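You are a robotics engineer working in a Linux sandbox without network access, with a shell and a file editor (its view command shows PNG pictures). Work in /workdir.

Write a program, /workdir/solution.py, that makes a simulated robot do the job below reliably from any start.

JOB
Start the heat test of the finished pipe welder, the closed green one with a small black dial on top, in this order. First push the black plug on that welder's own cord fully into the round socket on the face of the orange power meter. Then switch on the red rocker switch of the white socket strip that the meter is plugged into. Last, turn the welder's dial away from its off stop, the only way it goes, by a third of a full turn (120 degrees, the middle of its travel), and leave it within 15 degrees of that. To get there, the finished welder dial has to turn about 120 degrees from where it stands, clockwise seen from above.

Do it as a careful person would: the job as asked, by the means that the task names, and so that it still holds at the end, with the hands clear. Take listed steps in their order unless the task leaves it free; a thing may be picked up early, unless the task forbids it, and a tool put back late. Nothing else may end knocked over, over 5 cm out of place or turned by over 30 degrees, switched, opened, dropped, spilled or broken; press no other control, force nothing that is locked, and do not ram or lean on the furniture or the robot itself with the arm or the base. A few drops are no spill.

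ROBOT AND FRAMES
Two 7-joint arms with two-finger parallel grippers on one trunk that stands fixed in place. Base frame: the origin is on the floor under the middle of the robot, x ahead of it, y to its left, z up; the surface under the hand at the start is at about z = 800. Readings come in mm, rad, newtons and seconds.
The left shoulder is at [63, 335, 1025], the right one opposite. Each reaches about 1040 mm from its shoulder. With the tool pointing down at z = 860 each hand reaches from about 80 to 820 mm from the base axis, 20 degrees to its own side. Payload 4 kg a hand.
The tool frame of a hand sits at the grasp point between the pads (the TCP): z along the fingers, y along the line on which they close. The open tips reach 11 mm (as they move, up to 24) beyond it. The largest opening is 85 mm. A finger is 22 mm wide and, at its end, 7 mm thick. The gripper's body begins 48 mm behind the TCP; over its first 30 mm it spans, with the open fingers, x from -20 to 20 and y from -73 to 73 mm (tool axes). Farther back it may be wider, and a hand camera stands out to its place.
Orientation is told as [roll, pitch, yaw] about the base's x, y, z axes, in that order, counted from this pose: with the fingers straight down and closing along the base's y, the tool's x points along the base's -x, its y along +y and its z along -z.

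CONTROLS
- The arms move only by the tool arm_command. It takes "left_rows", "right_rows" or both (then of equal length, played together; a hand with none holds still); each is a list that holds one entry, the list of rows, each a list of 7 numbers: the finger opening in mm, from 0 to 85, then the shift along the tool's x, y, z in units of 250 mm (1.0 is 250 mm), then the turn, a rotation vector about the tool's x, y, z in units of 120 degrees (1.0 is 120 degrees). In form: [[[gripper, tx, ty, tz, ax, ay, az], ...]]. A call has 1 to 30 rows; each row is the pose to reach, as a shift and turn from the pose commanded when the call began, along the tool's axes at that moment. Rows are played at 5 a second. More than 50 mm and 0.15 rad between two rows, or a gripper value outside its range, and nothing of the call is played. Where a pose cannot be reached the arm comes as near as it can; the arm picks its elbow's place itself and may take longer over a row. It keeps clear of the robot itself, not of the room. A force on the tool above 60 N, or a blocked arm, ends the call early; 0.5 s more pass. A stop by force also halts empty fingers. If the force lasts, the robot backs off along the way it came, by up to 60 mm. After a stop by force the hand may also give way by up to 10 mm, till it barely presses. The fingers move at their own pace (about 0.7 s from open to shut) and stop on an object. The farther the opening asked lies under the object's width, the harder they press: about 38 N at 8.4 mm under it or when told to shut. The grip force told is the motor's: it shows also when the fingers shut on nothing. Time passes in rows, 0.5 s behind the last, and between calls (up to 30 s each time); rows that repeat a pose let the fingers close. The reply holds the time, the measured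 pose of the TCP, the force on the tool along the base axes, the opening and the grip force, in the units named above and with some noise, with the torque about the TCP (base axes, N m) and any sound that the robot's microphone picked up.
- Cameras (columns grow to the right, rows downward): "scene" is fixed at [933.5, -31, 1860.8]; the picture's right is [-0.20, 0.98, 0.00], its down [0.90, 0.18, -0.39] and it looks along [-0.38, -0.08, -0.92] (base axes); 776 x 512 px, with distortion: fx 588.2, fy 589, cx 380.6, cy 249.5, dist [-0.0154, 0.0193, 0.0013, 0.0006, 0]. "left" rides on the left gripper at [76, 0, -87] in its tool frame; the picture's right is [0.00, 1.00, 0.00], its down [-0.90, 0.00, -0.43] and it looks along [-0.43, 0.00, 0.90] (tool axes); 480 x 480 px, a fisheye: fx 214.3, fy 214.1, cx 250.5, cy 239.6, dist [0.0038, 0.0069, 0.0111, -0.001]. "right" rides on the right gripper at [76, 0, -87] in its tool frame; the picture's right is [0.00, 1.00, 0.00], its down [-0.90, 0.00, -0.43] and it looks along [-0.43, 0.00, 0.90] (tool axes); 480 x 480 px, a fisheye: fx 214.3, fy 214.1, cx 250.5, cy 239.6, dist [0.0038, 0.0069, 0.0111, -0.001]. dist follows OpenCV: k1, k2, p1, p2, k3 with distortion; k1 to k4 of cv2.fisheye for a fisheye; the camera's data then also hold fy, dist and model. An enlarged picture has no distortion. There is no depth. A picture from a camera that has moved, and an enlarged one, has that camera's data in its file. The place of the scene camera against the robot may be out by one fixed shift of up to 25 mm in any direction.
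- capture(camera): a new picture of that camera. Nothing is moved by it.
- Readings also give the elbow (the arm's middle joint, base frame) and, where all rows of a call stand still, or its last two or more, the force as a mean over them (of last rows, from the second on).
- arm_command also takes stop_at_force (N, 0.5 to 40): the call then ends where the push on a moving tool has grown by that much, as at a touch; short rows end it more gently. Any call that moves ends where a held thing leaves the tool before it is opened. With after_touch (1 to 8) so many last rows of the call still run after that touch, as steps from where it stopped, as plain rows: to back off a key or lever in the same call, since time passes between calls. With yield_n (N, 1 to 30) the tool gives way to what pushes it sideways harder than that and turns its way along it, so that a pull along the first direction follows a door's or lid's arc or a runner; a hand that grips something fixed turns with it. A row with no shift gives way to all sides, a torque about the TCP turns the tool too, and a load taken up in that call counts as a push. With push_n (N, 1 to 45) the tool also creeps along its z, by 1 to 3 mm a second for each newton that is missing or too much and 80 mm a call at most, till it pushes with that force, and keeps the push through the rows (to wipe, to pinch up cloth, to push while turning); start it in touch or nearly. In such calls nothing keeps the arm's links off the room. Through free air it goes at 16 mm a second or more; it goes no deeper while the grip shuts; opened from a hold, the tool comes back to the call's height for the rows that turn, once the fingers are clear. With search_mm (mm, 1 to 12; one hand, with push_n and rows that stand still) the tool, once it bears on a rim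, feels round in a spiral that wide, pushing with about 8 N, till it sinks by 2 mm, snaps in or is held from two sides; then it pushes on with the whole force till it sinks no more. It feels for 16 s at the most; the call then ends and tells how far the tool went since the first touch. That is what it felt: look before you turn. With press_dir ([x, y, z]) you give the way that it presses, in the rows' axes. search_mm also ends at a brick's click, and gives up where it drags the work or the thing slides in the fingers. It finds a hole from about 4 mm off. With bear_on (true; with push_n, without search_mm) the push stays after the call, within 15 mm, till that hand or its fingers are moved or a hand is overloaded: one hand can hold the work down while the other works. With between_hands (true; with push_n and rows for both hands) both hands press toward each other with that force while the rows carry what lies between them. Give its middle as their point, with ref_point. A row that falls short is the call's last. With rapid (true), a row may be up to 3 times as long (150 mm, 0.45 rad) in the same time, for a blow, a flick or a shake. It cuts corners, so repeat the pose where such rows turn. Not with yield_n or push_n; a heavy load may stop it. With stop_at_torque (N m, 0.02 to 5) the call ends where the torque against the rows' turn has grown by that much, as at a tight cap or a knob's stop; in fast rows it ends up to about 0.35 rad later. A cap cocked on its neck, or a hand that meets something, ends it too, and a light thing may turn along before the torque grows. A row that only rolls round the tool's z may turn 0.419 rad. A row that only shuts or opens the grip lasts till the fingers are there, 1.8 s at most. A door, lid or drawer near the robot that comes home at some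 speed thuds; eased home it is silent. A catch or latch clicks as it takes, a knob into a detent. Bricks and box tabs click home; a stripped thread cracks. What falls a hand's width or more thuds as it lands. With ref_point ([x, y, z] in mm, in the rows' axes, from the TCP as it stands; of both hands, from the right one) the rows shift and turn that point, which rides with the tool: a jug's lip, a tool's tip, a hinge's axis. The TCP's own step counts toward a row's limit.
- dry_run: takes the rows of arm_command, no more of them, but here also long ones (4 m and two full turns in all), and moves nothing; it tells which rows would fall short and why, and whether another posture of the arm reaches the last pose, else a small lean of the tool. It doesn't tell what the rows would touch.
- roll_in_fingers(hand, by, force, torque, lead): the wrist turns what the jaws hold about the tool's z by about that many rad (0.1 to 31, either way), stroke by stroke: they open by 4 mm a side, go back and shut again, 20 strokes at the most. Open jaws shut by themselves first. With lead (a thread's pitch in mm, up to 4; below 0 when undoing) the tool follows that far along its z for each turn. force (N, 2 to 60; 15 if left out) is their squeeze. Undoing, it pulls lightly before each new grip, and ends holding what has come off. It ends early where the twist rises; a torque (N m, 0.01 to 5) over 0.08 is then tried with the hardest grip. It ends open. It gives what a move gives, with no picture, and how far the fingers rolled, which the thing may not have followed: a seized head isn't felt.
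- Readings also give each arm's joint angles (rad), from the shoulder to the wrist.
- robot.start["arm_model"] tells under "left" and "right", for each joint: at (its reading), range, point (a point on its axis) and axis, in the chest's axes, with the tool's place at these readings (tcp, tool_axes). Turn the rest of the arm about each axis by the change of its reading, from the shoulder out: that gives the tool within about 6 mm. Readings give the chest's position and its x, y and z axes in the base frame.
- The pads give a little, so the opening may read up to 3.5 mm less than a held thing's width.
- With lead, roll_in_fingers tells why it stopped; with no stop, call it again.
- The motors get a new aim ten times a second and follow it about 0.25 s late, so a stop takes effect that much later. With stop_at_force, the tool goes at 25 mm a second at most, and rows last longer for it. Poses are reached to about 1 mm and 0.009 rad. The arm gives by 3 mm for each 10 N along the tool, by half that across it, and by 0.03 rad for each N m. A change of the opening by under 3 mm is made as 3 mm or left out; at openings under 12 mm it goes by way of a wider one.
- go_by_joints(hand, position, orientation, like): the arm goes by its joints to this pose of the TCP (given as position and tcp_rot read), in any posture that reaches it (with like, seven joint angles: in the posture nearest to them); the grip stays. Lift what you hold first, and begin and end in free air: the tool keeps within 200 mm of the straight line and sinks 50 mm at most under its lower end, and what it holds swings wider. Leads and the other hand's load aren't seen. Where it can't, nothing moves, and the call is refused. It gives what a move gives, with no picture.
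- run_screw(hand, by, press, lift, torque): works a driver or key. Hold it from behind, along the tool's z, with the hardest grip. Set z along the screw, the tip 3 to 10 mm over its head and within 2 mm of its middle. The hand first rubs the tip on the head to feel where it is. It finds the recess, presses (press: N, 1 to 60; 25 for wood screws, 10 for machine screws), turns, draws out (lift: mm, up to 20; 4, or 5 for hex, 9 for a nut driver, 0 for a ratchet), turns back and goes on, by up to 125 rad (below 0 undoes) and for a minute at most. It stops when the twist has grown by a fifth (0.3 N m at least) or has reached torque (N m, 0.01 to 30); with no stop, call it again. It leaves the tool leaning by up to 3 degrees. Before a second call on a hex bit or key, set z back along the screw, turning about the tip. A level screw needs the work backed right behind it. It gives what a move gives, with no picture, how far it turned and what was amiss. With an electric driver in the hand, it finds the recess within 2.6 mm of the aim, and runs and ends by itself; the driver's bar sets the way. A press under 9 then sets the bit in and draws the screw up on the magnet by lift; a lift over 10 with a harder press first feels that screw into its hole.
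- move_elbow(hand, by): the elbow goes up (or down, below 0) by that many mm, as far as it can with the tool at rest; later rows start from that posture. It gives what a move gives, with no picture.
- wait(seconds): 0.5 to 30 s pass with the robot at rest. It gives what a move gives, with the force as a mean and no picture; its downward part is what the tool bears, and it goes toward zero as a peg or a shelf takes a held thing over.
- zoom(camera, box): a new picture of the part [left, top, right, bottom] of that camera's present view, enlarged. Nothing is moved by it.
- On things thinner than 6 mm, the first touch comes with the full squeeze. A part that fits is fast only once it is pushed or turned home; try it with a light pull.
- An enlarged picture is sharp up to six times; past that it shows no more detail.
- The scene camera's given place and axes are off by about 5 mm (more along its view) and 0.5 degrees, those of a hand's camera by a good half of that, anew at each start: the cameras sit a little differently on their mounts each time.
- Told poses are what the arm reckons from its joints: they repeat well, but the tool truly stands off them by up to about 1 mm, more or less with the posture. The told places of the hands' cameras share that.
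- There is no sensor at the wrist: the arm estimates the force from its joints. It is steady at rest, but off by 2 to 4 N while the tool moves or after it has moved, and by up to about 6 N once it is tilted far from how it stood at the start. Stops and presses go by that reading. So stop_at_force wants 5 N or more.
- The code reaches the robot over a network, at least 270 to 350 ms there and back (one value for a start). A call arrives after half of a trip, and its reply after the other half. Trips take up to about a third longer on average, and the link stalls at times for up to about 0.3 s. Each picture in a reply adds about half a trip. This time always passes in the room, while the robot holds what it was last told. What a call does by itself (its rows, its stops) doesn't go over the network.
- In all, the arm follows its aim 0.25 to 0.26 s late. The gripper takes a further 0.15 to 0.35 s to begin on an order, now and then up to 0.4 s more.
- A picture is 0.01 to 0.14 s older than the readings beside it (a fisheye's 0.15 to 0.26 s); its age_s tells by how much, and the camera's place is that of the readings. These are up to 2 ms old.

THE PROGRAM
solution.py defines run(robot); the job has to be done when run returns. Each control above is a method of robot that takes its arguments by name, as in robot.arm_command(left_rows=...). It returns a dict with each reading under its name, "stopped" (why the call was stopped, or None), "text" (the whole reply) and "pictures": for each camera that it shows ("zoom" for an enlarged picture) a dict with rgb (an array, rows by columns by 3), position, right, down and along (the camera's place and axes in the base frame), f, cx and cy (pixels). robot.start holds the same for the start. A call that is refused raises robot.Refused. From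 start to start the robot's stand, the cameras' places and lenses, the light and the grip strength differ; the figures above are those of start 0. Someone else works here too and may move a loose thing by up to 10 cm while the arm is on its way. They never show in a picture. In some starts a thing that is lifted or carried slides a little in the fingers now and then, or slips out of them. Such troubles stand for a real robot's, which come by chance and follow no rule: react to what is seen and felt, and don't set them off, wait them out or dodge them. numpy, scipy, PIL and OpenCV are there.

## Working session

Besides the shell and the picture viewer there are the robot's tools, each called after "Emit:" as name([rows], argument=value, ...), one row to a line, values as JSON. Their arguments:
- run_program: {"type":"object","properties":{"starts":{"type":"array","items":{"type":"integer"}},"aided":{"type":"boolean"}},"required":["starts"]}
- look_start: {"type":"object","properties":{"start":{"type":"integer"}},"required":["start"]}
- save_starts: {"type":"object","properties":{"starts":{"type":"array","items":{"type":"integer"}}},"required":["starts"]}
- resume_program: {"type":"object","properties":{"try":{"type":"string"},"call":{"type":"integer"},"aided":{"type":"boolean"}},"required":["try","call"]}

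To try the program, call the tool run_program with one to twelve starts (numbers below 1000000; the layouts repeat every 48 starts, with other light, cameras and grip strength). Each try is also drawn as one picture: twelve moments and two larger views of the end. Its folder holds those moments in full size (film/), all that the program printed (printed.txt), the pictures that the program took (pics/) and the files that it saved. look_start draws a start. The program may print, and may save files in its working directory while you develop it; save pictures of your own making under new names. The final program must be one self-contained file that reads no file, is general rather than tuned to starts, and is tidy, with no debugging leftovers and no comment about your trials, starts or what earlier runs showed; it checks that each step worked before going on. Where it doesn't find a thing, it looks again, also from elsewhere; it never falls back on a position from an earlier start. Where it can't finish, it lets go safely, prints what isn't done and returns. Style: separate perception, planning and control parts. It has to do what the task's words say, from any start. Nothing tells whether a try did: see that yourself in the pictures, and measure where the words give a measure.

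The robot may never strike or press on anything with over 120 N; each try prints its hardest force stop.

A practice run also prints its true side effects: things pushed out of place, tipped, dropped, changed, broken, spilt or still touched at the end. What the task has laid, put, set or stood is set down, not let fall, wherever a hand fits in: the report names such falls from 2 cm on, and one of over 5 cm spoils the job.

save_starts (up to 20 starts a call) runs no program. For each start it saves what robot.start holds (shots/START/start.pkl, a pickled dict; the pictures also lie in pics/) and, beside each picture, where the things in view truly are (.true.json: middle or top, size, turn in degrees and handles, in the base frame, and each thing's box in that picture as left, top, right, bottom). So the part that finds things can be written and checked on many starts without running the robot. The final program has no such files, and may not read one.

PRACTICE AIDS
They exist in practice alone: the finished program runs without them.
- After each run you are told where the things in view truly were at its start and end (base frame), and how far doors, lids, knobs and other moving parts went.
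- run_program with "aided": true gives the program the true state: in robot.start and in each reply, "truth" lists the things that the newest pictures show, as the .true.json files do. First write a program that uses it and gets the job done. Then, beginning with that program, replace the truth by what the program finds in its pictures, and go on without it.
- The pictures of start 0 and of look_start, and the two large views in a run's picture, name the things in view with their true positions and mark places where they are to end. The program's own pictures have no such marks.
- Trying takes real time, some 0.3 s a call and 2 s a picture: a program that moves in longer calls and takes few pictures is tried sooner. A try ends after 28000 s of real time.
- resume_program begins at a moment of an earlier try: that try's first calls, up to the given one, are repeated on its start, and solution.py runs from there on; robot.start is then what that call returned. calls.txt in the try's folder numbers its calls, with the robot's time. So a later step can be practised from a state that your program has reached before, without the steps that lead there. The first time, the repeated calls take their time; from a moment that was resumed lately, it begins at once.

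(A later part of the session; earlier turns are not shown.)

View /workdir/runs/027_start104/film.png

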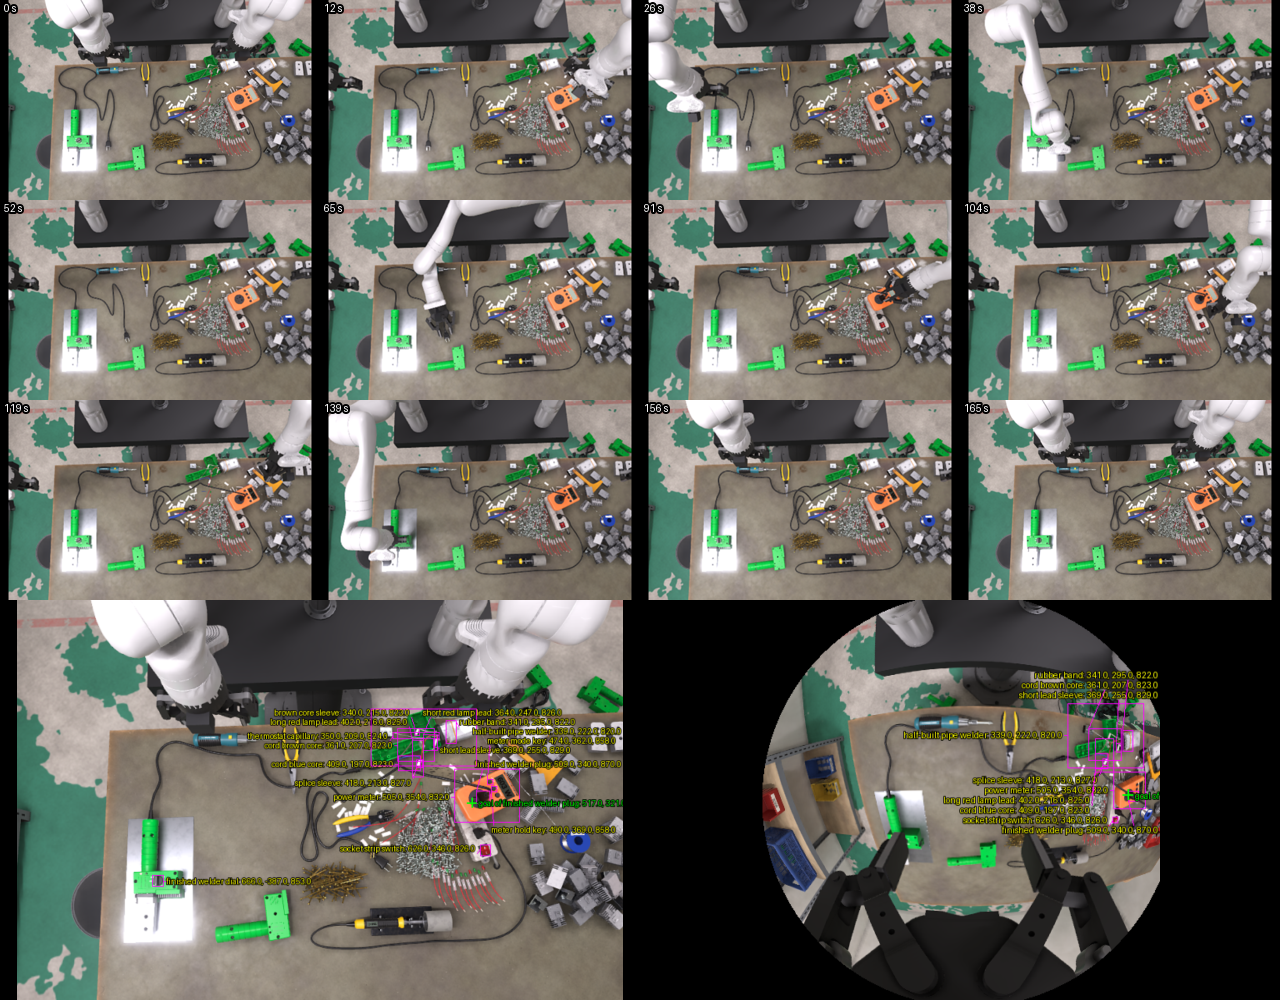

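```bash
cd /workdir && ls && wc -l solution.py && md5sum solution.py && ls runs | tail -15 && ls runs/027_start104 runs/027_start104/pics | head -150 && cat runs/027_start104/printed.txt
```

```text
__pycache__
build.sh
dev
pics
runs
shots
solution.py
src
start0
1352 solution.py
ac64aba13688a70425b568692bc16c93  solution.py
026_start11
026_start6
026_start7
026_start8
026_start9
027_start100
027_start101
027_start102
027_start103
027_start104
027_start105
027_start106
027_start107
027_start108
027_start109
runs/027_start104:
calls.txt
film
film.png
pics
printed.txt
solution.py

runs/027_start104/pics:
000_left.json
000_left.png
000_right.json
000_right.png
000_scene.json
000_scene.png
007_left.json
007_left.png
008_zoom.json
008_zoom.png
009_left.json
009_left.png
010_zoom.json
010_zoom.png
014_right.json
014_right.png
015_zoom.json
015_zoom.png
016_right.json
016_right.png
017_zoom.json
017_zoom.png
021_zoom.json
021_zoom.png
022_zoom.json
022_zoom.png
024_zoom.json
024_zoom.png
033_zoom.json
033_zoom.png
038_zoom.json
038_zoom.png
039_zoom.json
039_zoom.png
041_zoom.json
041_zoom.png
048_zoom.json
048_zoom.png
051_zoom.json
051_zoom.png
052_zoom.json
052_zoom.png
060_zoom.json
060_zoom.png
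063_zoom.json
063_zoom.png
071_zoom.json
071_zoom.png
074_zoom.json
074_zoom.png
084_zoom.json
084_zoom.png
Done: push the plug into the meter.
Done: switch the strip on.
Done: turn the dial.
```

```bash
cd /workdir && cat solution.py | sed -n 1,460p
```

```text
"""Starts the heat test of the pipe welder: plug in, switch the strip on, turn the dial.

Parts: geometry, perception (pictures -> poses of things), planning (poses of things ->
poses of the hands), control (poses of the hands -> robot calls) and the job itself.
Lengths are in mm, angles in degrees, forces in N.
"""
from dataclasses import dataclass, replace
from itertools import product

import cv2
import numpy as np
from scipy.ndimage import map_coordinates
from scipy.optimize import minimize
from scipy.sparse import coo_matrix
from scipy.sparse.csgraph import dijkstra
from scipy.spatial.transform import Rotation


class JobError(Exception):
    """A step cannot be completed."""


# ======================================================================================
# Geometry
# ======================================================================================

UP = np.array([0.0, 0.0, 1.0])
TOOL_DOWN = np.diag([-1.0, 1.0, -1.0])
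BENCH_Z = 800.0


def wrap(angle):
    return (angle + 180.0) % 360.0 - 180.0


def toward(heading):
    """The level unit vector with this heading."""
    return np.array([np.cos(np.radians(heading)), np.sin(np.radians(heading)), 0.0])


def heading_of(vector):
    return float(np.degrees(np.arctan2(vector[1], vector[0])))


def level_distance(a, b):
    return float(np.hypot(a[0] - b[0], a[1] - b[1]))


def at_height(point, z):
    return np.array([point[0], point[1], z], float)


def turned(axis, angle):
    return Rotation.from_euler(axis, angle, degrees=True).as_matrix()


@dataclass(frozen=True)
class Pose:
    """A tool pose. The camera's side faces `heading`, the fingers lean that way by `lean`,
    and `cant` is a further small turn about the base axes (a rotation vector)."""
    position: np.ndarray
    heading: float
    lean: float = 0.0
    cant: tuple = (0.0, 0.0, 0.0)

    @property
    def axes(self):
        upright = turned("z", self.heading + 180) @ turned("y", self.lean) @ TOOL_DOWN
        return Rotation.from_rotvec(self.cant, degrees=True).as_matrix() @ upright

    def shifted(self, by):
        return replace(self, position=self.position + by)

    def blend(self, other, share):
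        def mix(a, b):
            return np.asarray(a) + share * (np.asarray(b) - np.asarray(a))
        return Pose(mix(self.position, other.position), float(mix(self.heading, other.heading)),
                    float(mix(self.lean, other.lean)), tuple(mix(self.cant, other.cant)))


# ======================================================================================
# Perception: pictures
# ======================================================================================

def brightness(rgb):
    """Log of the strongest colour, so that differences do not depend on the exposure."""
    return np.log(rgb.max(axis=-1) + 12.0)


def ramp(value, low, high):
    return np.clip((value - low) / (high - low), 0, 1)


def greenness(rgb):
    """Colours are told by differences, which outlast glare better than ratios do."""
    red, green, blue = np.moveaxis(rgb, -1, 0)
    return ramp(green - np.maximum(red, blue), 8, 30)


def orangeness(rgb):
    red, green, blue = np.moveaxis(rgb, -1, 0)
    return ramp(np.minimum(red - green, 3 * (green - blue) + 15), 18, 50)


def redness(rgb):
    red, green, blue = np.moveaxis(rgb, -1, 0)
    return ramp(red - green - 2 * np.maximum(green - blue, 0), 25, 70)


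def is_grey(rgb):
    return np.ptp(rgb, axis=-1) < 0.3 * rgb.max(axis=-1) + 12


class View:
    """A picture with its camera; `shift` corrects the camera's told place."""

    def __init__(self, picture, shift=0.0):
        self.picture = picture
        self.rgb = np.asarray(picture["rgb"], np.float32)
        self.origin = np.asarray(picture["position"], float) + shift
        self.axes = np.array([picture["right"], picture["down"], picture["along"]], float)

    def project(self, points):
        """Columns and rows of base points (any leading shape)."""
        local = (points - self.origin) @ self.axes.T
        x, y, z = local[..., 0], local[..., 1], local[..., 2]
        k = self.picture.get("dist")
        if self.picture.get("model") == "fisheye":
            radius = np.maximum(np.hypot(x, y), 1e-9)
            angle = np.arctan2(radius, z)
            scale = angle * np.polyval([k[3], k[2], k[1], k[0], 1], angle ** 2) / radius
        else:
            scale = 1 / np.maximum(z, 1.0)
            if k is not None:
                scale = scale * np.polyval([k[4], k[1], k[0], 1], np.minimum((x * x + y * y) * scale ** 2, 1.5))
        focal = self.picture["f"]
        return (self.picture["cx"] + focal * x * scale,
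                self.picture["cy"] + self.picture.get("fy", focal) * y * scale)

    def in_red(self):
        return View(dict(self.picture, rgb=self.rgb[..., [0, 0, 0]], position=self.origin))

    def ray_to(self, point):
        return (point - self.origin) / np.linalg.norm(point - self.origin)

    def at_level(self, point, z):
        """Where the line of sight through a point meets this height."""
        ray = self.ray_to(point)
        return point + ray * (z - point[2]) / ray[2]

    def pixels_per_mm(self, point):
        return self.picture["f"] / np.linalg.norm(point - self.origin)

    def box_around(self, target, radius):
        """The zoom box that holds a ball around the target."""
        height, width = self.rgb.shape[:2]
        half = int(np.clip(radius * self.pixels_per_mm(target), width / 12, min(height, width) / 2))
        column, row = self.project(target)
        column, row = int(np.clip(column, half, width - half)), int(np.clip(row, half, height - half))
        return [column - half, row - half, column + half, row + half]


class Chart:
    """A view redrawn from straight above on the level plane through `centre`.
    Rows run along the base's x (turned by `heading`), columns along its y."""

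    def __init__(self, view, centre, half, cell, heading=0.0):
        self.cell, self.sight = cell, view.ray_to(centre)
        self.axes = np.array([toward(heading), toward(heading + 90)])
        offsets = np.arange(-half, half + cell / 2, cell)
        self.points = centre + offsets[:, None, None] * self.axes[0] + offsets[None, :, None] * self.axes[1]
        columns, rows = (part.astype(np.float32) for part in view.project(self.points))
        source = cv2.GaussianBlur(view.rgb, (0, 0), max(0.3, 0.4 * cell * view.pixels_per_mm(centre)))
        self.rgb = cv2.remap(source, columns, rows, cv2.INTER_LINEAR, borderMode=cv2.BORDER_REPLICATE)
        height, width = view.rgb.shape[:2]
        self.seen = (columns >= 0) & (columns <= width - 1) & (rows >= 0) & (rows <= height - 1)
        if view.picture.get("model") == "fisheye":
            self.seen &= np.hypot(columns - view.picture["cx"], rows - view.picture["cy"]) < 0.48 * height

    def distance_from(self, point):
        return np.hypot(self.points[..., 0] - point[0], self.points[..., 1] - point[1])

    def cell_at(self, point):
        cell = np.round(self.axes @ (point - self.points[0, 0]) / self.cell).astype(int)
        return tuple(np.clip(cell, 0, len(self.seen) - 1))

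    def brush(self, radius, hole=-1.0):
        offsets = np.arange(-int(radius / self.cell), int(radius / self.cell) + 1) * self.cell
        distance = np.hypot(offsets[:, None], offsets[None, :])
        return ((distance <= radius) & (distance > hole)).astype(np.uint8)

    def mean(self, values, radius, hole=-1.0):
        """For each cell, the mean over the disc or ring around it."""
        brush = self.brush(radius, hole).astype(np.float32)
        return cv2.filter2D((values * self.seen).astype(np.float32), -1, brush / brush.sum(),
                            borderType=cv2.BORDER_CONSTANT)

    def match(self, outline, step):
        """For each cell, how well the outline's edges fit there at best, and at which heading."""
        slopes = np.array(np.gradient(cv2.GaussianBlur(brightness(self.rgb), (0, 0), 0.9)))
        slopes *= self.seen / (np.hypot(*slopes) + 0.05)
        best, headings = np.full(self.seen.shape, -1.0), np.zeros(self.seen.shape)
        for heading in np.arange(0, 360, step):
            points, normals = (part @ turned("z", heading).T for part in (outline.points, outline.normals))
            cells = np.round((points - points[:, 2:] * self.sight / self.sight[2])[:, :2] / self.cell).astype(int)
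            half, score = np.abs(cells).max(), 0.0
            for axis in (0, 1):
                kernel = np.zeros((2 * half + 1, 2 * half + 1), np.float32)
                np.add.at(kernel, tuple((cells + half).T), normals[:, axis] / len(points))
                score = score + cv2.filter2D(slopes[axis], -1, kernel, borderType=cv2.BORDER_CONSTANT)
            headings[score > best] = heading
            best = np.maximum(best, score)
        return best, headings

    def peaks(self, score, least, apart, count=4):
        """The cells of the best separate peaks."""
        score, found = np.where(self.seen, score, -1.0), []
        while len(found) < count and score.max() > least:
            found.append(np.unravel_index(np.argmax(score), score.shape))
            score[self.distance_from(self.points[found[-1]]) < apart] = -1.0
        return found


# ======================================================================================
# Perception: fitting outlines
# ======================================================================================

@dataclass(frozen=True)
class Found:
    """Where a thing is: its origin, its own axes (columns) and how well its outline matched."""
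    origin: np.ndarray
    axes: np.ndarray
    score: float = 0.0

    @property
    def heading(self):
        return heading_of(self.axes[:, 0])

    def point(self, x=0.0, y=0.0, z=0.0):
        return self.origin + self.axes @ [x, y, z]

    def within(self, frame):
        """This pose as seen from another frame."""
        return Found(frame.axes.T @ (self.origin - frame.origin), frame.axes.T @ self.axes, self.score)

    def carried_by(self, frame):
        """This pose, given within the frame, as seen from the base."""
        return Found(frame.point(*self.origin), frame.axes @ self.axes)


class Outline:
    """Samples along a thing's edges, in the thing's own axes. Each has the direction of its
    brighter side, the room on its dark and bright sides, and whether the contrast may flip."""

    def __init__(self):
        self.samples = np.zeros((0, 9))

    points = property(lambda self: self.samples[:, 0:3])
    normals = property(lambda self: self.samples[:, 3:6])

    def _add(self, points, normals, room, either):
        columns = [np.broadcast_to(part, (len(points), np.shape(part)[-1]))
                   for part in (points, normals, room, [either])]
        self.samples = np.vstack([self.samples, np.hstack(columns)])
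        return self

    def edge(self, start, end, bright, count, room=(9, 9), either=False, mirrored=False):
        """A straight edge; `mirrored` adds its twin on the other side of y = 0."""
        along = np.subtract(end, start) / np.linalg.norm(np.subtract(end, start))
        normal = bright - np.dot(bright, along) * along
        points = np.linspace(start, end, 2 * count + 1)[1::2]
        for flip in ([1, 1, 1], [1, -1, 1])[:1 + mirrored]:
            self._add(points * flip, normal / np.linalg.norm(normal) * flip, room, either)
        return self

    def bar(self, centre, heading, length, width, counts, dark=True, mirrored=False):
        """A level rectangle; `counts` are the samples on each long and each short side."""
        along, across = toward(heading), toward(heading + 90)
        for out, run, depth, span, count in zip((across, along), (along, across), (width, length),
                                                (length, width), counts):
            for sign in (1, -1):
                middle = centre + sign * out * depth / 2
                self.edge(middle - run * span / 2, middle + run * span / 2, sign * out * (1 if dark else -1),
                          count, room=(depth / 2, 9) if dark else (9, depth / 2), mirrored=mirrored)
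        return self

    def dark_disc(self, centre, radius, count):
        normals = np.array([toward(angle) for angle in np.arange(count) * 360 / count])
        return self._add(centre + radius * normals, normals, (radius, 9), False)

    def contrasts(self, view, image, origins, axes, reach):
        """The brightness step across each sample, for each of several placings."""
        values = []
        for column, sign in ((7, 1), (6, -1)):
            probes = self.points + sign * self.normals * np.minimum(reach, self.samples[:, column:column + 1])
            columns, rows = view.project(origins[:, None] + probes @ axes.transpose(0, 2, 1))
            values.append(map_coordinates(image, [rows, columns], order=1, mode="nearest"))
        steps = values[0] - values[1]
        return np.where(self.samples[:, 8] > 0, np.abs(steps), steps)


def fit(view, outline, guess, shifts, turns=(), reaches=(1.2, 0.6, 0.3)):
    """Moves the guess by up to each of `shifts` and turns it by up to each of the rotation
    vectors `turns`, either way, until the outline lies on the picture's edges."""
    moves = np.array([[*shift, 0, 0, 0] for shift in shifts] + [[0, 0, 0, *turn] for turn in turns], float)

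    def placings(amounts):
        change = np.atleast_2d(amounts) @ moves
        return (guess.origin + change[:, :3],
                Rotation.from_rotvec(change[:, 3:], degrees=True).as_matrix() @ guess.axes)

    def pixels(amounts):
        origins, axes = placings(amounts)
        return np.stack(view.project(origins[:, None] + outline.points @ axes.transpose(0, 2, 1)), -1)

    scale = view.pixels_per_mm(guess.origin)
    travel = np.linalg.norm(pixels(np.eye(len(moves))) - pixels(np.zeros(len(moves))), axis=-1).max(axis=1) / scale
    levels = [(cv2.GaussianBlur(brightness(view.rgb), (0, 0), max(0.6, 0.5 * reach * scale)),
               max(reach, 0.8 / scale)) for reach in reaches]

    def scores(amounts, level):
        image, reach = levels[level]
        return np.tanh(outline.contrasts(view, image, *placings(amounts), reach) / 0.45).mean(axis=1)

    def refined(amounts, level):
        simplex = np.vstack([amounts, amounts + np.diag(0.5 * levels[level][1] / travel)])
        result = minimize(lambda a: np.sum(np.maximum(np.abs(a) - 1.2, 0)) - scores(a, level)[0], amounts,
                          method="Nelder-Mead", options=dict(initial_simplex=simplex, xatol=2e-3, fatol=1e-4))
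        return result.x

    grid = np.array(list(product(*(np.linspace(-1, 1, 2 * int(t / reaches[0] + 0.99) + 1) for t in travel))))
    coarse = np.concatenate([scores(part, 0) for part in np.array_split(grid, len(grid) // 2000 + 1)])
    tries = []
    for _ in range(3):
        amounts = grid[np.argmax(coarse)]
        coarse[np.abs((grid - amounts) * travel).max(axis=1) < 1.6 * reaches[0]] = -1
        for level in range(len(levels)):
            amounts = refined(amounts, level)
        tries.append(amounts)
    final = scores(np.array(tries), len(levels) - 1)
    origins, axes = placings(tries[int(np.argmax(final))])
    return Found(origins[0], axes[0], float(final.max()))


def rate(view, outline, found, reach):
    """How well the outline lies on the picture's edges at this placing."""
    return fit(view, outline, found, [reach / 2 * axis for axis in found.axes.T[:2]], reaches=(reach,)).score


def level_shifts(span):
    return [span * toward(0), span * toward(90)]


def sight_shifts(view, point, across, depth):
    """Shifts across and along the line of sight."""
    ray = view.ray_to(point)
    sideways = np.cross(view.axes[1], ray)
    sideways /= np.linalg.norm(sideways)
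    return [across * sideways, across * np.cross(ray, sideways), depth * ray]


def candidates(view, outline, near, radius, cell, count):
    """The likeliest level placings of the outline within the radius of a point, at that point's height."""
    chart = Chart(view, near, radius + np.abs(outline.points).max() * 1.3, cell)
    score, headings = chart.match(outline, 4)
    score[chart.distance_from(near) > radius] = -1
    return [Found(chart.points[peak], turned("z", headings[peak])) for peak in chart.peaks(score, -1, 20, count)]


def find(view, outline, near, radius, cell):
    """The best level placing of the outline within the radius of a point, at that point's height."""
    guess = next(iter(candidates(view, outline, near, radius, cell, 1)), Found(near, np.eye(3)))
    return fit(view, outline, guess, level_shifts(2 * cell), [4 * UP], (cell, cell / 2))


# ======================================================================================
# Perception: the shapes of the things
# ======================================================================================

X, Y = toward(0), toward(90)
PLUG_WIDTH, PLUG_RISE, PIN_LENGTH, PIN_PITCH, RIDGE_WIDTH = 24.0, 8.0, 16.0, 12.7, 7.0
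PLUG_Z, SOCKET_Z, ROCKER_Z, WELDER_Z = (BENCH_Z + height for height in (PLUG_RISE, 57.0, 25.0, 46.0))
PLUG_RESTS = [(PLUG_Z + rise, dip) for rise, dip in ((0, 0), (3, 22), (7, 0), (25, 0), (57, 0))]  # height, nose dip
PIN_SIDES = ((PIN_PITCH / 2 - 0.75, Y), (PIN_PITCH / 2 + 0.75, -Y))
STANDING = np.column_stack([-UP, -Y, -X])  # the axes of the inserted plug in the socket's frame


def finger_outline(opening):
    tip, inner = 18.8, opening / 2 - 0.4
    return (Outline()
            .edge([-11, inner, tip - 25], [-11, inner, tip], -Y, 12, mirrored=True)
            .edge([-9, inner, tip], [9, inner, tip], -Y, 10, mirrored=True)
            .edge([9.7, inner, tip], [9.7, inner + 7, tip], UP, 10, either=True, mirrored=True))


def socket_outline(keys):
    """The meter's face; origin between the two straight slots, x away from the display."""
    outline = (Outline().dark_disc(7 * X, 22.0, 48)
               .bar(PIN_PITCH / 2 * Y, 0, 8.6, 2.4, (4, 2), mirrored=True)
               .bar(13.7 * X + 6.45 * Y, 30, 7.2, 1.9, (3, 2), mirrored=True)
               .bar(22 * X, 0, 7.1, 1.9, (3, 2)))
    for y in (-23.3, -6.0, 11.4, 28.7) if keys else ():
        outline.dark_disc(np.array([-34.7, y, 0]), 5.6, 8)
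    return outline


def rocker_outline():
    """The red rocker in its dark frame, x along the way it rocks."""
    return Outline().bar(0 * X, 0, 26.2, 22.4, (12, 10)).bar(2 * UP, 0, 19.8, 17.5, (8, 6), dark=False)


def welder_outline():
    """The welder's top with its dial and screw holes; origin under the dial, x toward the heating plate."""
    outline = Outline().dark_disc(4 * UP, 11.1, 30)
    for x, y in ((0, -48.5), (-14, 36.5), (14.5, 36)):
        outline.dark_disc(np.array([x, y, -1]), 3.6, 10)
    return outline


def pointer_outline():
    return Outline().bar(7.6 * X, 0, 6.2, 1.2, (10, 2), dark=False)


def body_outline(front_z=0.0):
    """The plug's body; origin in the middle of its face, x along the pins, y across them."""
    outline = Outline().edge([0, -10, front_z], [0, 10, front_z], X, 8)
    side = [(-1, 12), (-6.5, 12), (-10, 10.2), (-22, 9.6), (-29, 4.6), (-42, 3.5)]
    for (x0, y0), (x1, y1) in zip(side, side[1:]):
        outline.edge([x0, y0, 0], [x1, y1, 0], Y, int((x0 - x1) / 2.5) + 1, room=(y1, 9), mirrored=True)
    return outline


def with_pins(outline):
    for y, inward in PIN_SIDES:
        outline.edge([5, y, 3], [15, y, 3], inward, 5, room=(9, 0.7), mirrored=True)
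    return outline.edge([15.6, 6, 2], [15.6, 6.7, 2], -X, 2, mirrored=True)


def held_plug_outline():
    """What the hand's camera sees of the plug in its fingers: the flange, the taper and the pins.
    The origin is on the edge of the face that is nearer to the camera."""
    top, tip = 2.8 - PLUG_RISE, 14.8
    outline = (Outline().edge([0, -9.5, 0], [0, 9.5, 0], X, 14)
               .edge([-1.5, 11.9, -3], [-5, 11.9, -3], Y, 3, mirrored=True)
               .edge([-23, 8.5, -PLUG_RISE], [-28, 4.7, -PLUG_RISE], Y, 7, mirrored=True)
               .edge([tip, 5.8, top], [tip, 6.9, top], -X, 5, mirrored=True))
    for y, inward in PIN_SIDES:
        outline.edge([tip - 4, y, top], [tip, y, top], inward, 4, room=(9, 0.7), mirrored=True)
        outline.edge([tip - 9, y, top], [tip - 4, y, top], inward, 3, room=(9, 0.7), either=True, mirrored=True)
    return outline


# ======================================================================================
# Perception: close views (each finder gives None where the thing is not seen)
# ======================================================================================

def if_good(found, least):
    return found if found.score >= least else None
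```

```bash
cd /workdir && cat solution.py | sed -n 460,920p
```

```text
def find_fingers(view, tool, opening):
    """The tool frame as the camera sees it, which tells how far the camera sits off its told place."""
    shifts = sight_shifts(view, tool.point(z=20), 9, 14)
    return if_good(fit(view, finger_outline(opening), tool, shifts, reaches=(1.0, 0.5, 0.25)), 0.35)


def has_plain_body(view, plug):
    body = Chart(view, plug.point(-14, 0, 6), 6.4, 0.8).rgb
    return is_grey(body).mean() > 0.9 and np.median(np.hypot(*np.gradient(brightness(body)))) < 0.085


def fit_plug(view, rough, z, dip):
    """The plug at this height on the line of sight, rated by its body and its pins alike."""
    guess = Found(view.at_level(rough.origin, z), rough.axes @ turned("y", dip))
    front_z = 7.0 if view.ray_to(guess.origin) @ guess.axes[:, 0] > 0 else -7.0
    plug = fit(view, with_pins(body_outline(front_z)), guess,
               [6 * rough.axes[:, 0], 2 * rough.axes[:, 1]], [6 * UP], (0.8, 0.4))
    parts = rate(view, body_outline(front_z), plug, 0.8), rate(view, with_pins(Outline()), plug, 0.6)
    return replace(plug, score=min(np.mean(parts), min(parts) + 0.3))


def find_plug(view, near, radius):
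    """A plug that lies on the bench, or else on other things, level or nose down."""
    roughs = candidates(view, with_pins(body_outline()), near, radius, 0.8, 6)
    roughs = [rough for rough in roughs if has_plain_body(view, rough)][:3]
    best = Found(near, np.eye(3))
    for (z, dip), rough in product(sorted(PLUG_RESTS, key=lambda rest: abs(rest[0] - near[2])), roughs):
        if best.score < 0.62:
            plug = fit_plug(view, rough, z, dip)
            best = plug if plug.score > best.score + 0.04 else best
    return if_good(best, 0.48)


def find_held_plug(view, expected):
    """The plug between the pads, where it may have slid, tipped and swung from its expected pose.
    The bare pins mirror the orange meter, so they stand out best in red."""
    view, outline = view.in_red(), held_plug_outline()
    across, normal, ray = expected.axes[:, 1], expected.axes[:, 2], view.ray_to(expected.origin)
    along = np.cross(ray, across)
    rough = fit(view, outline, Found(expected.point(z=PLUG_RISE), expected.axes),
                [3.5 * across, 14 * along, 14 * ray], [35 * across, 4 * normal], (1.2, 0.6))
    plug = fit(view, outline, rough, [0.4 * across, 0.4 * along, 2 * ray], [22 * across, 1.5 * normal], (0.4, 0.25))
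    return if_good(replace(plug, origin=plug.point(z=-PLUG_RISE)), 0.6)


def find_socket(view, near, radius):
    return if_good(find(view, socket_outline(keys=True), at_height(near, SOCKET_Z), radius, 0.9), 0.5)


def refind_socket(view, socket):
    """The socket, with its distance from the camera measured as well."""
    shifts = sight_shifts(view, socket.origin, 6, 10)
    return if_good(fit(view, socket_outline(keys=False), socket, shifts, [4 * UP]), 0.5)


def plug_gap(view, socket):
    """How far the face of the plug that stands in the socket is above it."""
    socket = fit(view, socket_outline(keys=True), socket, sight_shifts(view, socket.origin, 4, 5))
    standing = Found(socket.point(z=5), socket.axes @ STANDING)
    plug = fit(view, body_outline(7.5), standing, [9 * UP, 1.5 * socket.axes[:, 1]], reaches=(0.8, 0.4))
    return float(plug.origin[2] - socket.origin[2]) if plug.score > 0.45 else None


def display_is_on(view, socket):
    """Whether the meter's display holds dark digits."""
    chart = Chart(view, socket.point(-58.2, 1.6), 24, 0.4, socket.heading)
    face = brightness(chart.rgb[len(chart.rgb) // 2 + np.arange(-18, 19)])
    return np.percentile(face, 70) - np.percentile(face, 7) > 0.6


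def find_rocker(view, near, radius):
    """The rocker, its x toward the end marked with the bar, which is narrower than the ring."""
    rocker = find(view, rocker_outline(), at_height(near, ROCKER_Z), radius, 0.6)
    face = Chart(view, rocker.point(z=2.5), 8.4, 0.2, rocker.heading).rgb[:, 17:-17]
    if redness(face).mean() < 0.3:
        return None
    white = face[..., 1:].mean(axis=-1)
    widths = [np.nonzero(end >= (np.median(end) + end.max()) / 2)[1].std() for end in (white[:35], white[-35:])]
    return if_good(replace(rocker, axes=rocker.axes @ turned("z", 180 * (widths[0] < widths[1]))), 0.4)


def find_welder(view, near, radius):
    """The closed welder: its case holds a dial with a pointer."""
    welder = if_good(find(view, welder_outline(), at_height(near, WELDER_Z), radius, 0.8), 0.45)
    return welder if welder and find_pointer(view, welder) else None


def find_pointer(view, welder):
    return if_good(find(view, pointer_outline(), welder.point(z=11), 2.0, 0.3), 0.35)


def lamp_is_lit(view, welder):
    """Whether the welder's red heating lamp outshines the green case."""
    lamp = welder.point(-15.5, -37)
    chart = Chart(view, lamp, 8, 0.4)
    return np.percentile(chart.rgb[chart.distance_from(lamp) < 3.5][:, 0], 80) > 0.8 * np.median(chart.rgb[..., 1])


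# ======================================================================================
# Perception: overviews
# ======================================================================================

def bench_chart(view, z):
    return Chart(view, np.array([600.0, 0.0, z]), 680, 2.0)


def ringed_spots(view, z, ring_colour, radii, dark_core):
    """The likeliest places where a ring of a colour holds a core that lacks it."""
    chart, (core, inner, outer) = bench_chart(view, z), radii
    colour, image = ring_colour(chart.rgb), brightness(chart.rgb)
    score = chart.mean(1 - colour, core) * chart.mean(colour, outer, inner)
    if dark_core:
        score *= ramp(chart.mean(image, outer, inner) - chart.mean(image, core), -0.4, 0.4).clip(0.5)
    return [chart.points[cell] for cell in chart.peaks(score, 0.25, 40, 3)]


def socket_spots(view):
    return ringed_spots(view, SOCKET_Z, orangeness, (18, 26, 34), dark_core=True)


def dial_spots(view):
    return ringed_spots(view, WELDER_Z, greenness, (9, 14, 22), dark_core=True)


def rocker_spots(view):
    return ringed_spots(view, ROCKER_Z, lambda rgb: 1 - redness(rgb), (7, 14, 24), dark_core=False)


class BenchMap:
    """What an overview shows lying on the bench: cords and free room."""

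    def __init__(self, view):
        self.chart = bench_chart(view, BENCH_Z + 3)
        self.image = brightness(self.chart.rgb)
        self.shade = cv2.medianBlur((40 * self.image).astype(np.uint8), 31) / 40 - self.image
        bare = (np.abs(self.shade) < 0.2) & self.chart.seen & is_grey(self.chart.rgb * [0.85, 1, 1])
        bare = cv2.morphologyEx(bare.astype(np.uint8), cv2.MORPH_CLOSE, np.ones((2, 2), np.uint8))
        self.clearances = self.chart.cell * cv2.distanceTransform(bare, cv2.DIST_L2, 5)

    def _cheapest_ways(self, cost, sources):
        index = np.arange(cost.size).reshape(cost.shape)
        neighbours = (index[1:, 1:-1], index[:-1, 2:], index[1:, 2:], index[1:, :-2])
        starts, ends = np.tile(index[:-1, 1:-1].ravel(), 4), np.concatenate([part.ravel() for part in neighbours])
        lengths = self.chart.cell * np.repeat([1, 1, 2 ** 0.5, 2 ** 0.5], len(starts) // 4)
        graph = coo_matrix((lengths * (cost.flat[starts] + cost.flat[ends]) / 2, (starts, ends)), (cost.size,) * 2)
        return np.minimum(dijkstra(graph.tocsr(), False, index[sources], min_only=True), 1e6).reshape(cost.shape)

    def trace_cord(self, welder, largest_gap=45.0):
        """For each cell on the cord that leaves the welder's handle, its length up to there; elsewhere -1."""
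        thin = cv2.morphologyEx(self.image, cv2.MORPH_BLACKHAT, self.chart.brush(16))
        cord = np.clip(np.minimum(thin, self.shade) / 0.25, 0, 1) * self.chart.seen
        handle_end = self.chart.distance_from(welder.point(-150, -21)) < 25
        gaps, with_length = (self._cheapest_ways((1 - cord) ** 2 + toll, handle_end) for toll in (0.001, 0.011))
        return np.where((cord > 0.7) & (gaps < largest_gap), (with_length - gaps) / 0.01, -1.0)

    def places_along(self, trace, apart):
        """Places that cover the traced cord, from its far end."""
        return [at_height(self.chart.points[cell], PLUG_Z) for cell in self.chart.peaks(trace, 0, apart, 40)]

    def is_on_cord(self, trace, plug):
        return trace[self.chart.distance_from(plug.point(-45)) < 25].max(initial=-1) > 0

    def clearance_at(self, point):
        """The distance from a point to the nearest thing on the bench."""
        return float(self.clearances[self.chart.cell_at(point)])

    def shows_no_plug(self, point):
        """Whether nothing dark as large as a plug lies at this point; None if it is out of view."""
        around = self.chart.distance_from(point) < 14
        if not self.chart.seen[around].all():
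            return None
        return bool(self.chart.mean(np.minimum(self.shade, 0.5), 9)[around].max() < 0.34)


# ======================================================================================
# Planning: reach
# ======================================================================================

SHOULDERS = {"left": np.array([60.0, 330.0, 1025.0]), "right": np.array([60.0, -330.0, 1025.0])}
WRIST_LENGTH = 310.0
EASY_REACH, FULL_REACH = 705.0, 724.0
CLEAR_Z = 1000.0


def wrist_offset(side, pose):
    return pose.position - WRIST_LENGTH * pose.axes[:, 2] - SHOULDERS[side]


def stretch(side, pose):
    """How far the wrist is from the shoulder in this pose."""
    return float(np.linalg.norm(wrist_offset(side, pose)))


def drawn_in(side, pose, reach=EASY_REACH):
    """The pose, drawn level toward the shoulder until the elbow stays bent."""
    offset = wrist_offset(side, pose)
    radius = np.hypot(*offset[:2])
    allowed = np.sqrt(max(reach ** 2 - offset[2] ** 2, 200.0 ** 2))
    return pose if radius <= allowed else pose.shifted(at_height(offset, 0) * (allowed / radius - 1))


def canted_in(side, pose):
    """The pose with the tool tipped away from the shoulder as far as the reach needs."""
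    outward = toward(heading_of(pose.position - SHOULDERS[side]))
    for angle in range(13):
        canted = replace(pose, cant=tuple(angle * np.cross(outward, UP)))
        if stretch(side, canted) <= FULL_REACH - 4:
            break
    return canted


def unwound(side, pose):
    """The pose with its heading taken within the range of the wrist's roll."""
    bearing = heading_of(wrist_offset(side, pose))
    return replace(pose, heading=bearing + float(np.clip(wrap(pose.heading - bearing), -168, 168)))


def raised(side, pose):
    return drawn_in(side, pose.shifted(max(CLEAR_Z - pose.position[2], 0) * UP))


def placing(pose, tool_point):
    """The pose moved so that this point of the tool is where the TCP was."""
    return pose.shifted(-pose.axes @ tool_point)


def on_side(side, x, y, z, lean=0.0):
    return Pose(np.array([x, y * np.sign(SHOULDERS[side][1]), z], float), 0.0, lean)


def rest_pose(side):
    return on_side(side, 480, 500, 1080)


def vantages(side):
    return [on_side(side, 530, 320, 1160), on_side(side, 600, 80, 1120, 12), on_side(side, 480, 480, 1120, 18)]


def top_view(side, point, height):
    """A pose from which the hand's camera looks nearly straight down on the point."""
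    return drawn_in(side, Pose(point + [-30, 0, height], 0.0, 22.0))


# ======================================================================================
# Planning: the plug
# ======================================================================================
# The socket faces up and the plug lies flat. So the left hand, which alone reaches the
# socket, takes the plug leaning far forward and tips it upright on the way. That grip
# needs reach and free bench, so the plug is first laid ready with a steep grip.

READY_LEAN, STEEP_LEANS, STEEPEST_BACK_LEAN = 63.0, (12.0, 25.0, 40.0), -46.0
LAYING_HEADING, SPRUNG_HEADING = 5.0, 16.0  # the cord turns the plug a little once it is let go


def grasp_pose(side, plug, lean, skews=(0, -4, 4, -8, 8, -12, 12)):
    """The flatter the hand, the farther back it grips, to keep the fingertips behind the plug's face.
    Where the reach needs it the hand comes in a little askew; the closing pads square the plug up."""
    flatness = lean / READY_LEAN
    point = plug.point(-12 - 10 * flatness, 0, 4.7 + 2 * flatness)
    poses = [unwound(side, placing(Pose(point, plug.heading + skew, lean), 14 * UP)) for skew in skews]
    return min(poses, key=lambda pose: max(stretch(side, pose), EASY_REACH))


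def gripped(plug, grasp):
    """The plug's pose in the tool's frame once the pads have shut on it."""
    tool = Found(grasp.position, grasp.axes)
    held = replace(plug, axes=turned("z", grasp.heading - plug.heading) @ plug.axes).within(tool)
    return Found(held.origin * [1, 0, 1], held.axes)


def lying(point, heading):
    return Found(at_height(point, PLUG_Z), turned("z", heading))


def room_for_hand(bench, plug):
    return min(bench.clearance_at(plug.point(-back)) for back in (15, 65))


def ready_place(bench, plug):
    """The free place near the plug from which the left hand can take it."""
    def merit(place):
        sprung = grasp_pose("left", lying(place.origin, SPRUNG_HEADING), READY_LEAN, skews=(0,))
        room = room_for_hand(bench, place)
        if room < 30 or stretch("left", sprung) > EASY_REACH:
            return -np.inf
        return min(room, 55) - 0.1 * level_distance(place.origin, plug.origin)

    offsets = np.arange(-256, 257, 8)
    best = max((lying(plug.origin + [x, y, 0], LAYING_HEADING) for x, y in product(offsets, offsets)), key=merit)
    return best if np.isfinite(merit(best)) else None


def allowing_for_spring(place, plug):
    """The place turned against the way that the cord has turned the plug laid on it."""
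    return lying(place.origin, float(np.clip(place.heading + wrap(SPRUNG_HEADING - plug.heading), -25, 25)))


def lies_ready(bench, plug):
    return (room_for_hand(bench, plug) > 25 and abs(wrap(plug.heading - SPRUNG_HEADING)) < 30
            and stretch("left", grasp_pose("left", plug, READY_LEAN)) < FULL_REACH - 4)


def steep_grip(plug, place):
    """The hand and lean that reach both the plug and the place."""
    for lean in STEEP_LEANS:
        need, side = min((max(stretch(side, grasp_pose(side, end, lean)) for end in (plug, place)), side)
                         for side in SHOULDERS)
        if need < FULL_REACH - 4:
            return side, lean
    raise JobError("the plug lies out of reach")


def level_lean(held):
    """The hand's lean at which the held plug (given in the tool's frame) is level."""
    return float(np.degrees(np.arctan2(held.axes[2, 0], held.axes[0, 0])))


def laying_pose(side, held, place):
    pose = Pose(place.point(z=0.5), place.heading, min(level_lean(held), READY_LEAN))
    return unwound(side, placing(pose, held.origin))


def sighting_pose(held, socket, height, ahead=0.0):
    """The left hand's pose with the pins' tips at this height over the slots, or ahead of them.
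    At this lean its camera sees the pins against the socket's plain face."""
    pose = Pose(socket.point(-ahead, 0, height), socket.heading + 180, READY_LEAN - 90)
    return unwound("left", placing(pose, held.point(PIN_LENGTH)))


def plugging_pose(held, socket):
    """The left hand's pose with the pins straight and just over the slots, if it can lean that far."""
    lean = level_lean(held) - 90
    if lean < STEEPEST_BACK_LEAN - 8:
        return None
    pose = Pose(socket.point(z=3), socket.heading + 180, max(lean, STEEPEST_BACK_LEAN))
    pose = replace(pose, cant=tuple(np.degrees(held.axes[1, 0]) * np.cross(UP, pose.axes[:, 1])))
    return unwound("left", placing(pose, held.point(PIN_LENGTH)))


def same_grip(held, other):
    return (np.linalg.norm(held.point(PIN_LENGTH) - other.point(PIN_LENGTH)) < 2.5
            and np.degrees(np.linalg.norm(held.axes[:, 0] - other.axes[:, 0])) < 3)


def carry_path(start, end, side):
    """An arc bowed up and away from the robot, so that the cord unfolds forward instead of
    sweeping across the things beside it; the hand turns late, when the cord is in the air."""
    path = []
    for share in np.linspace(0, 1, 7):
        position = start.blend(end, share).position + np.sin(np.pi * share) * np.array([175.0, 0.0, 95.0])
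        path.append(drawn_in(side, replace(start.blend(end, share ** 3), position=position)))
    return path


# ======================================================================================
# Planning: the rocker and the dial
# ======================================================================================

DIAL_GOAL, DIAL_TOLERANCE = 0.0, 15.0


def press_pose(rocker):
    """A corner of the left hand's shut fingertips on the rocker's raised end."""
    pose = Pose(rocker.point(9.5, 0, 5), (rocker.heading + 30) % 180 - 120, -12.0)
    return placing(pose, np.array([11.0, 0.0, 24.0]))


def dial_error(welder, pointer):
    """How far the dial still has to turn clockwise. In the middle of its travel it points at the heating plate."""
    return wrap(pointer.heading - welder.heading - DIAL_GOAL)


def dial_pose(welder, pointer):
    """The right hand's fingertips on either side of the dial's ridge, with room left to roll clockwise."""
    pose = Pose(welder.point(z=5.5), (pointer.heading + 35) % 180 - 35)
    return placing(canted_in("right", pose), 24 * UP)


# ======================================================================================
# Control
# ======================================================================================

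class Link:
    """Calls the robot; keeps the newest readings and the sounds heard."""

    def __init__(self, robot):
        self.robot = robot
        self.readings = robot.start
        self.sounds = []

    def call(self, name, **arguments):
        reply = getattr(self.robot, name)(**arguments)
        if "left_position" in reply:
            self.readings = reply
        self.sounds += [line for line in reply["text"].splitlines() if line.startswith("heard")]
        return reply

    def heard(self, word):
        return any(word in line for line in self.sounds)


class Hand:
    """One arm with its gripper and camera."""
    ROWS_PER_CALL, TURN_PER_ROW, TURN_PER_CALL = 30, 7.0, 140.0

    def __init__(self, link, side):
        self.link, self.side = link, side
        self.opening, self.home = 85.0, self.pose
        self.lens = link.readings["pictures"][side]
        self.mount = self.axes.T @ (self.lens["position"] - self.position)
        self.mount_axes = {key: self.axes.T @ self.lens[key] for key in ("right", "down", "along")}
        self.mount_error, self.mount_score = np.zeros(3), 0.0

    def _read(self, name):
        return np.array(self.link.readings[f"{self.side}_{name}"], float)

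    @property
    def position(self):
        return self._read("position")

    @property
    def axes(self):
        return Rotation.from_euler("xyz", self._read("tcp_rot")).as_matrix() @ TOOL_DOWN

    @property
    def width(self):
        return float(self._read("grip_width"))

    @property
    def frame(self):
        return Found(self.position, self.axes)

    @property
    def pose(self):
        """The measured pose, its heading unwrapped by the last joint's angle."""
        axes = self.axes
        heading = heading_of(axes[:, 1]) + 90
        lean = float(np.degrees(np.arctan2(axes[:, 2] @ toward(heading), -axes[2, 2])))
        plain = Pose(self.position, heading, lean)
        roll = np.degrees(self._read("joint angles")[6]) * (-1 if self.side == "left" else 1)
        rough = heading_of(wrist_offset(self.side, plain)) + roll
        cant = Rotation.from_matrix(axes @ plain.axes.T).as_rotvec(degrees=True)
        return Pose(self.position, rough + wrap(heading - rough), lean, tuple(cant))

    def _play(self, steps, **options):
        """Plays (shift, turn) steps given in the present tool axes."""
        rows = [[float(self.opening), *(np.asarray(shift) / 250).tolist(), *(np.asarray(turn) / 120).tolist()]
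                for shift, turn in steps]
        return self.link.call("arm_command", **{f"{self.side}_rows": [rows]}, **options)

    def move(self, *goals, step=40.0, **options):
        """Goes through the poses in straight lines; False if something stopped it."""
        path, start = [], self.pose
        for goal in goals:
            reach = max(EASY_REACH, stretch(self.side, start), stretch(self.side, goal))
            turn = (np.hypot(goal.heading - start.heading, goal.lean - start.lean)
                    + np.linalg.norm(np.subtract(goal.cant, start.cant)))
            count = int(max(np.linalg.norm(goal.position - start.position) / step, turn / self.TURN_PER_ROW)) + 1
            path += [drawn_in(self.side, start.blend(goal, (i + 1) / count), reach) for i in range(count)]
            start = goal
```

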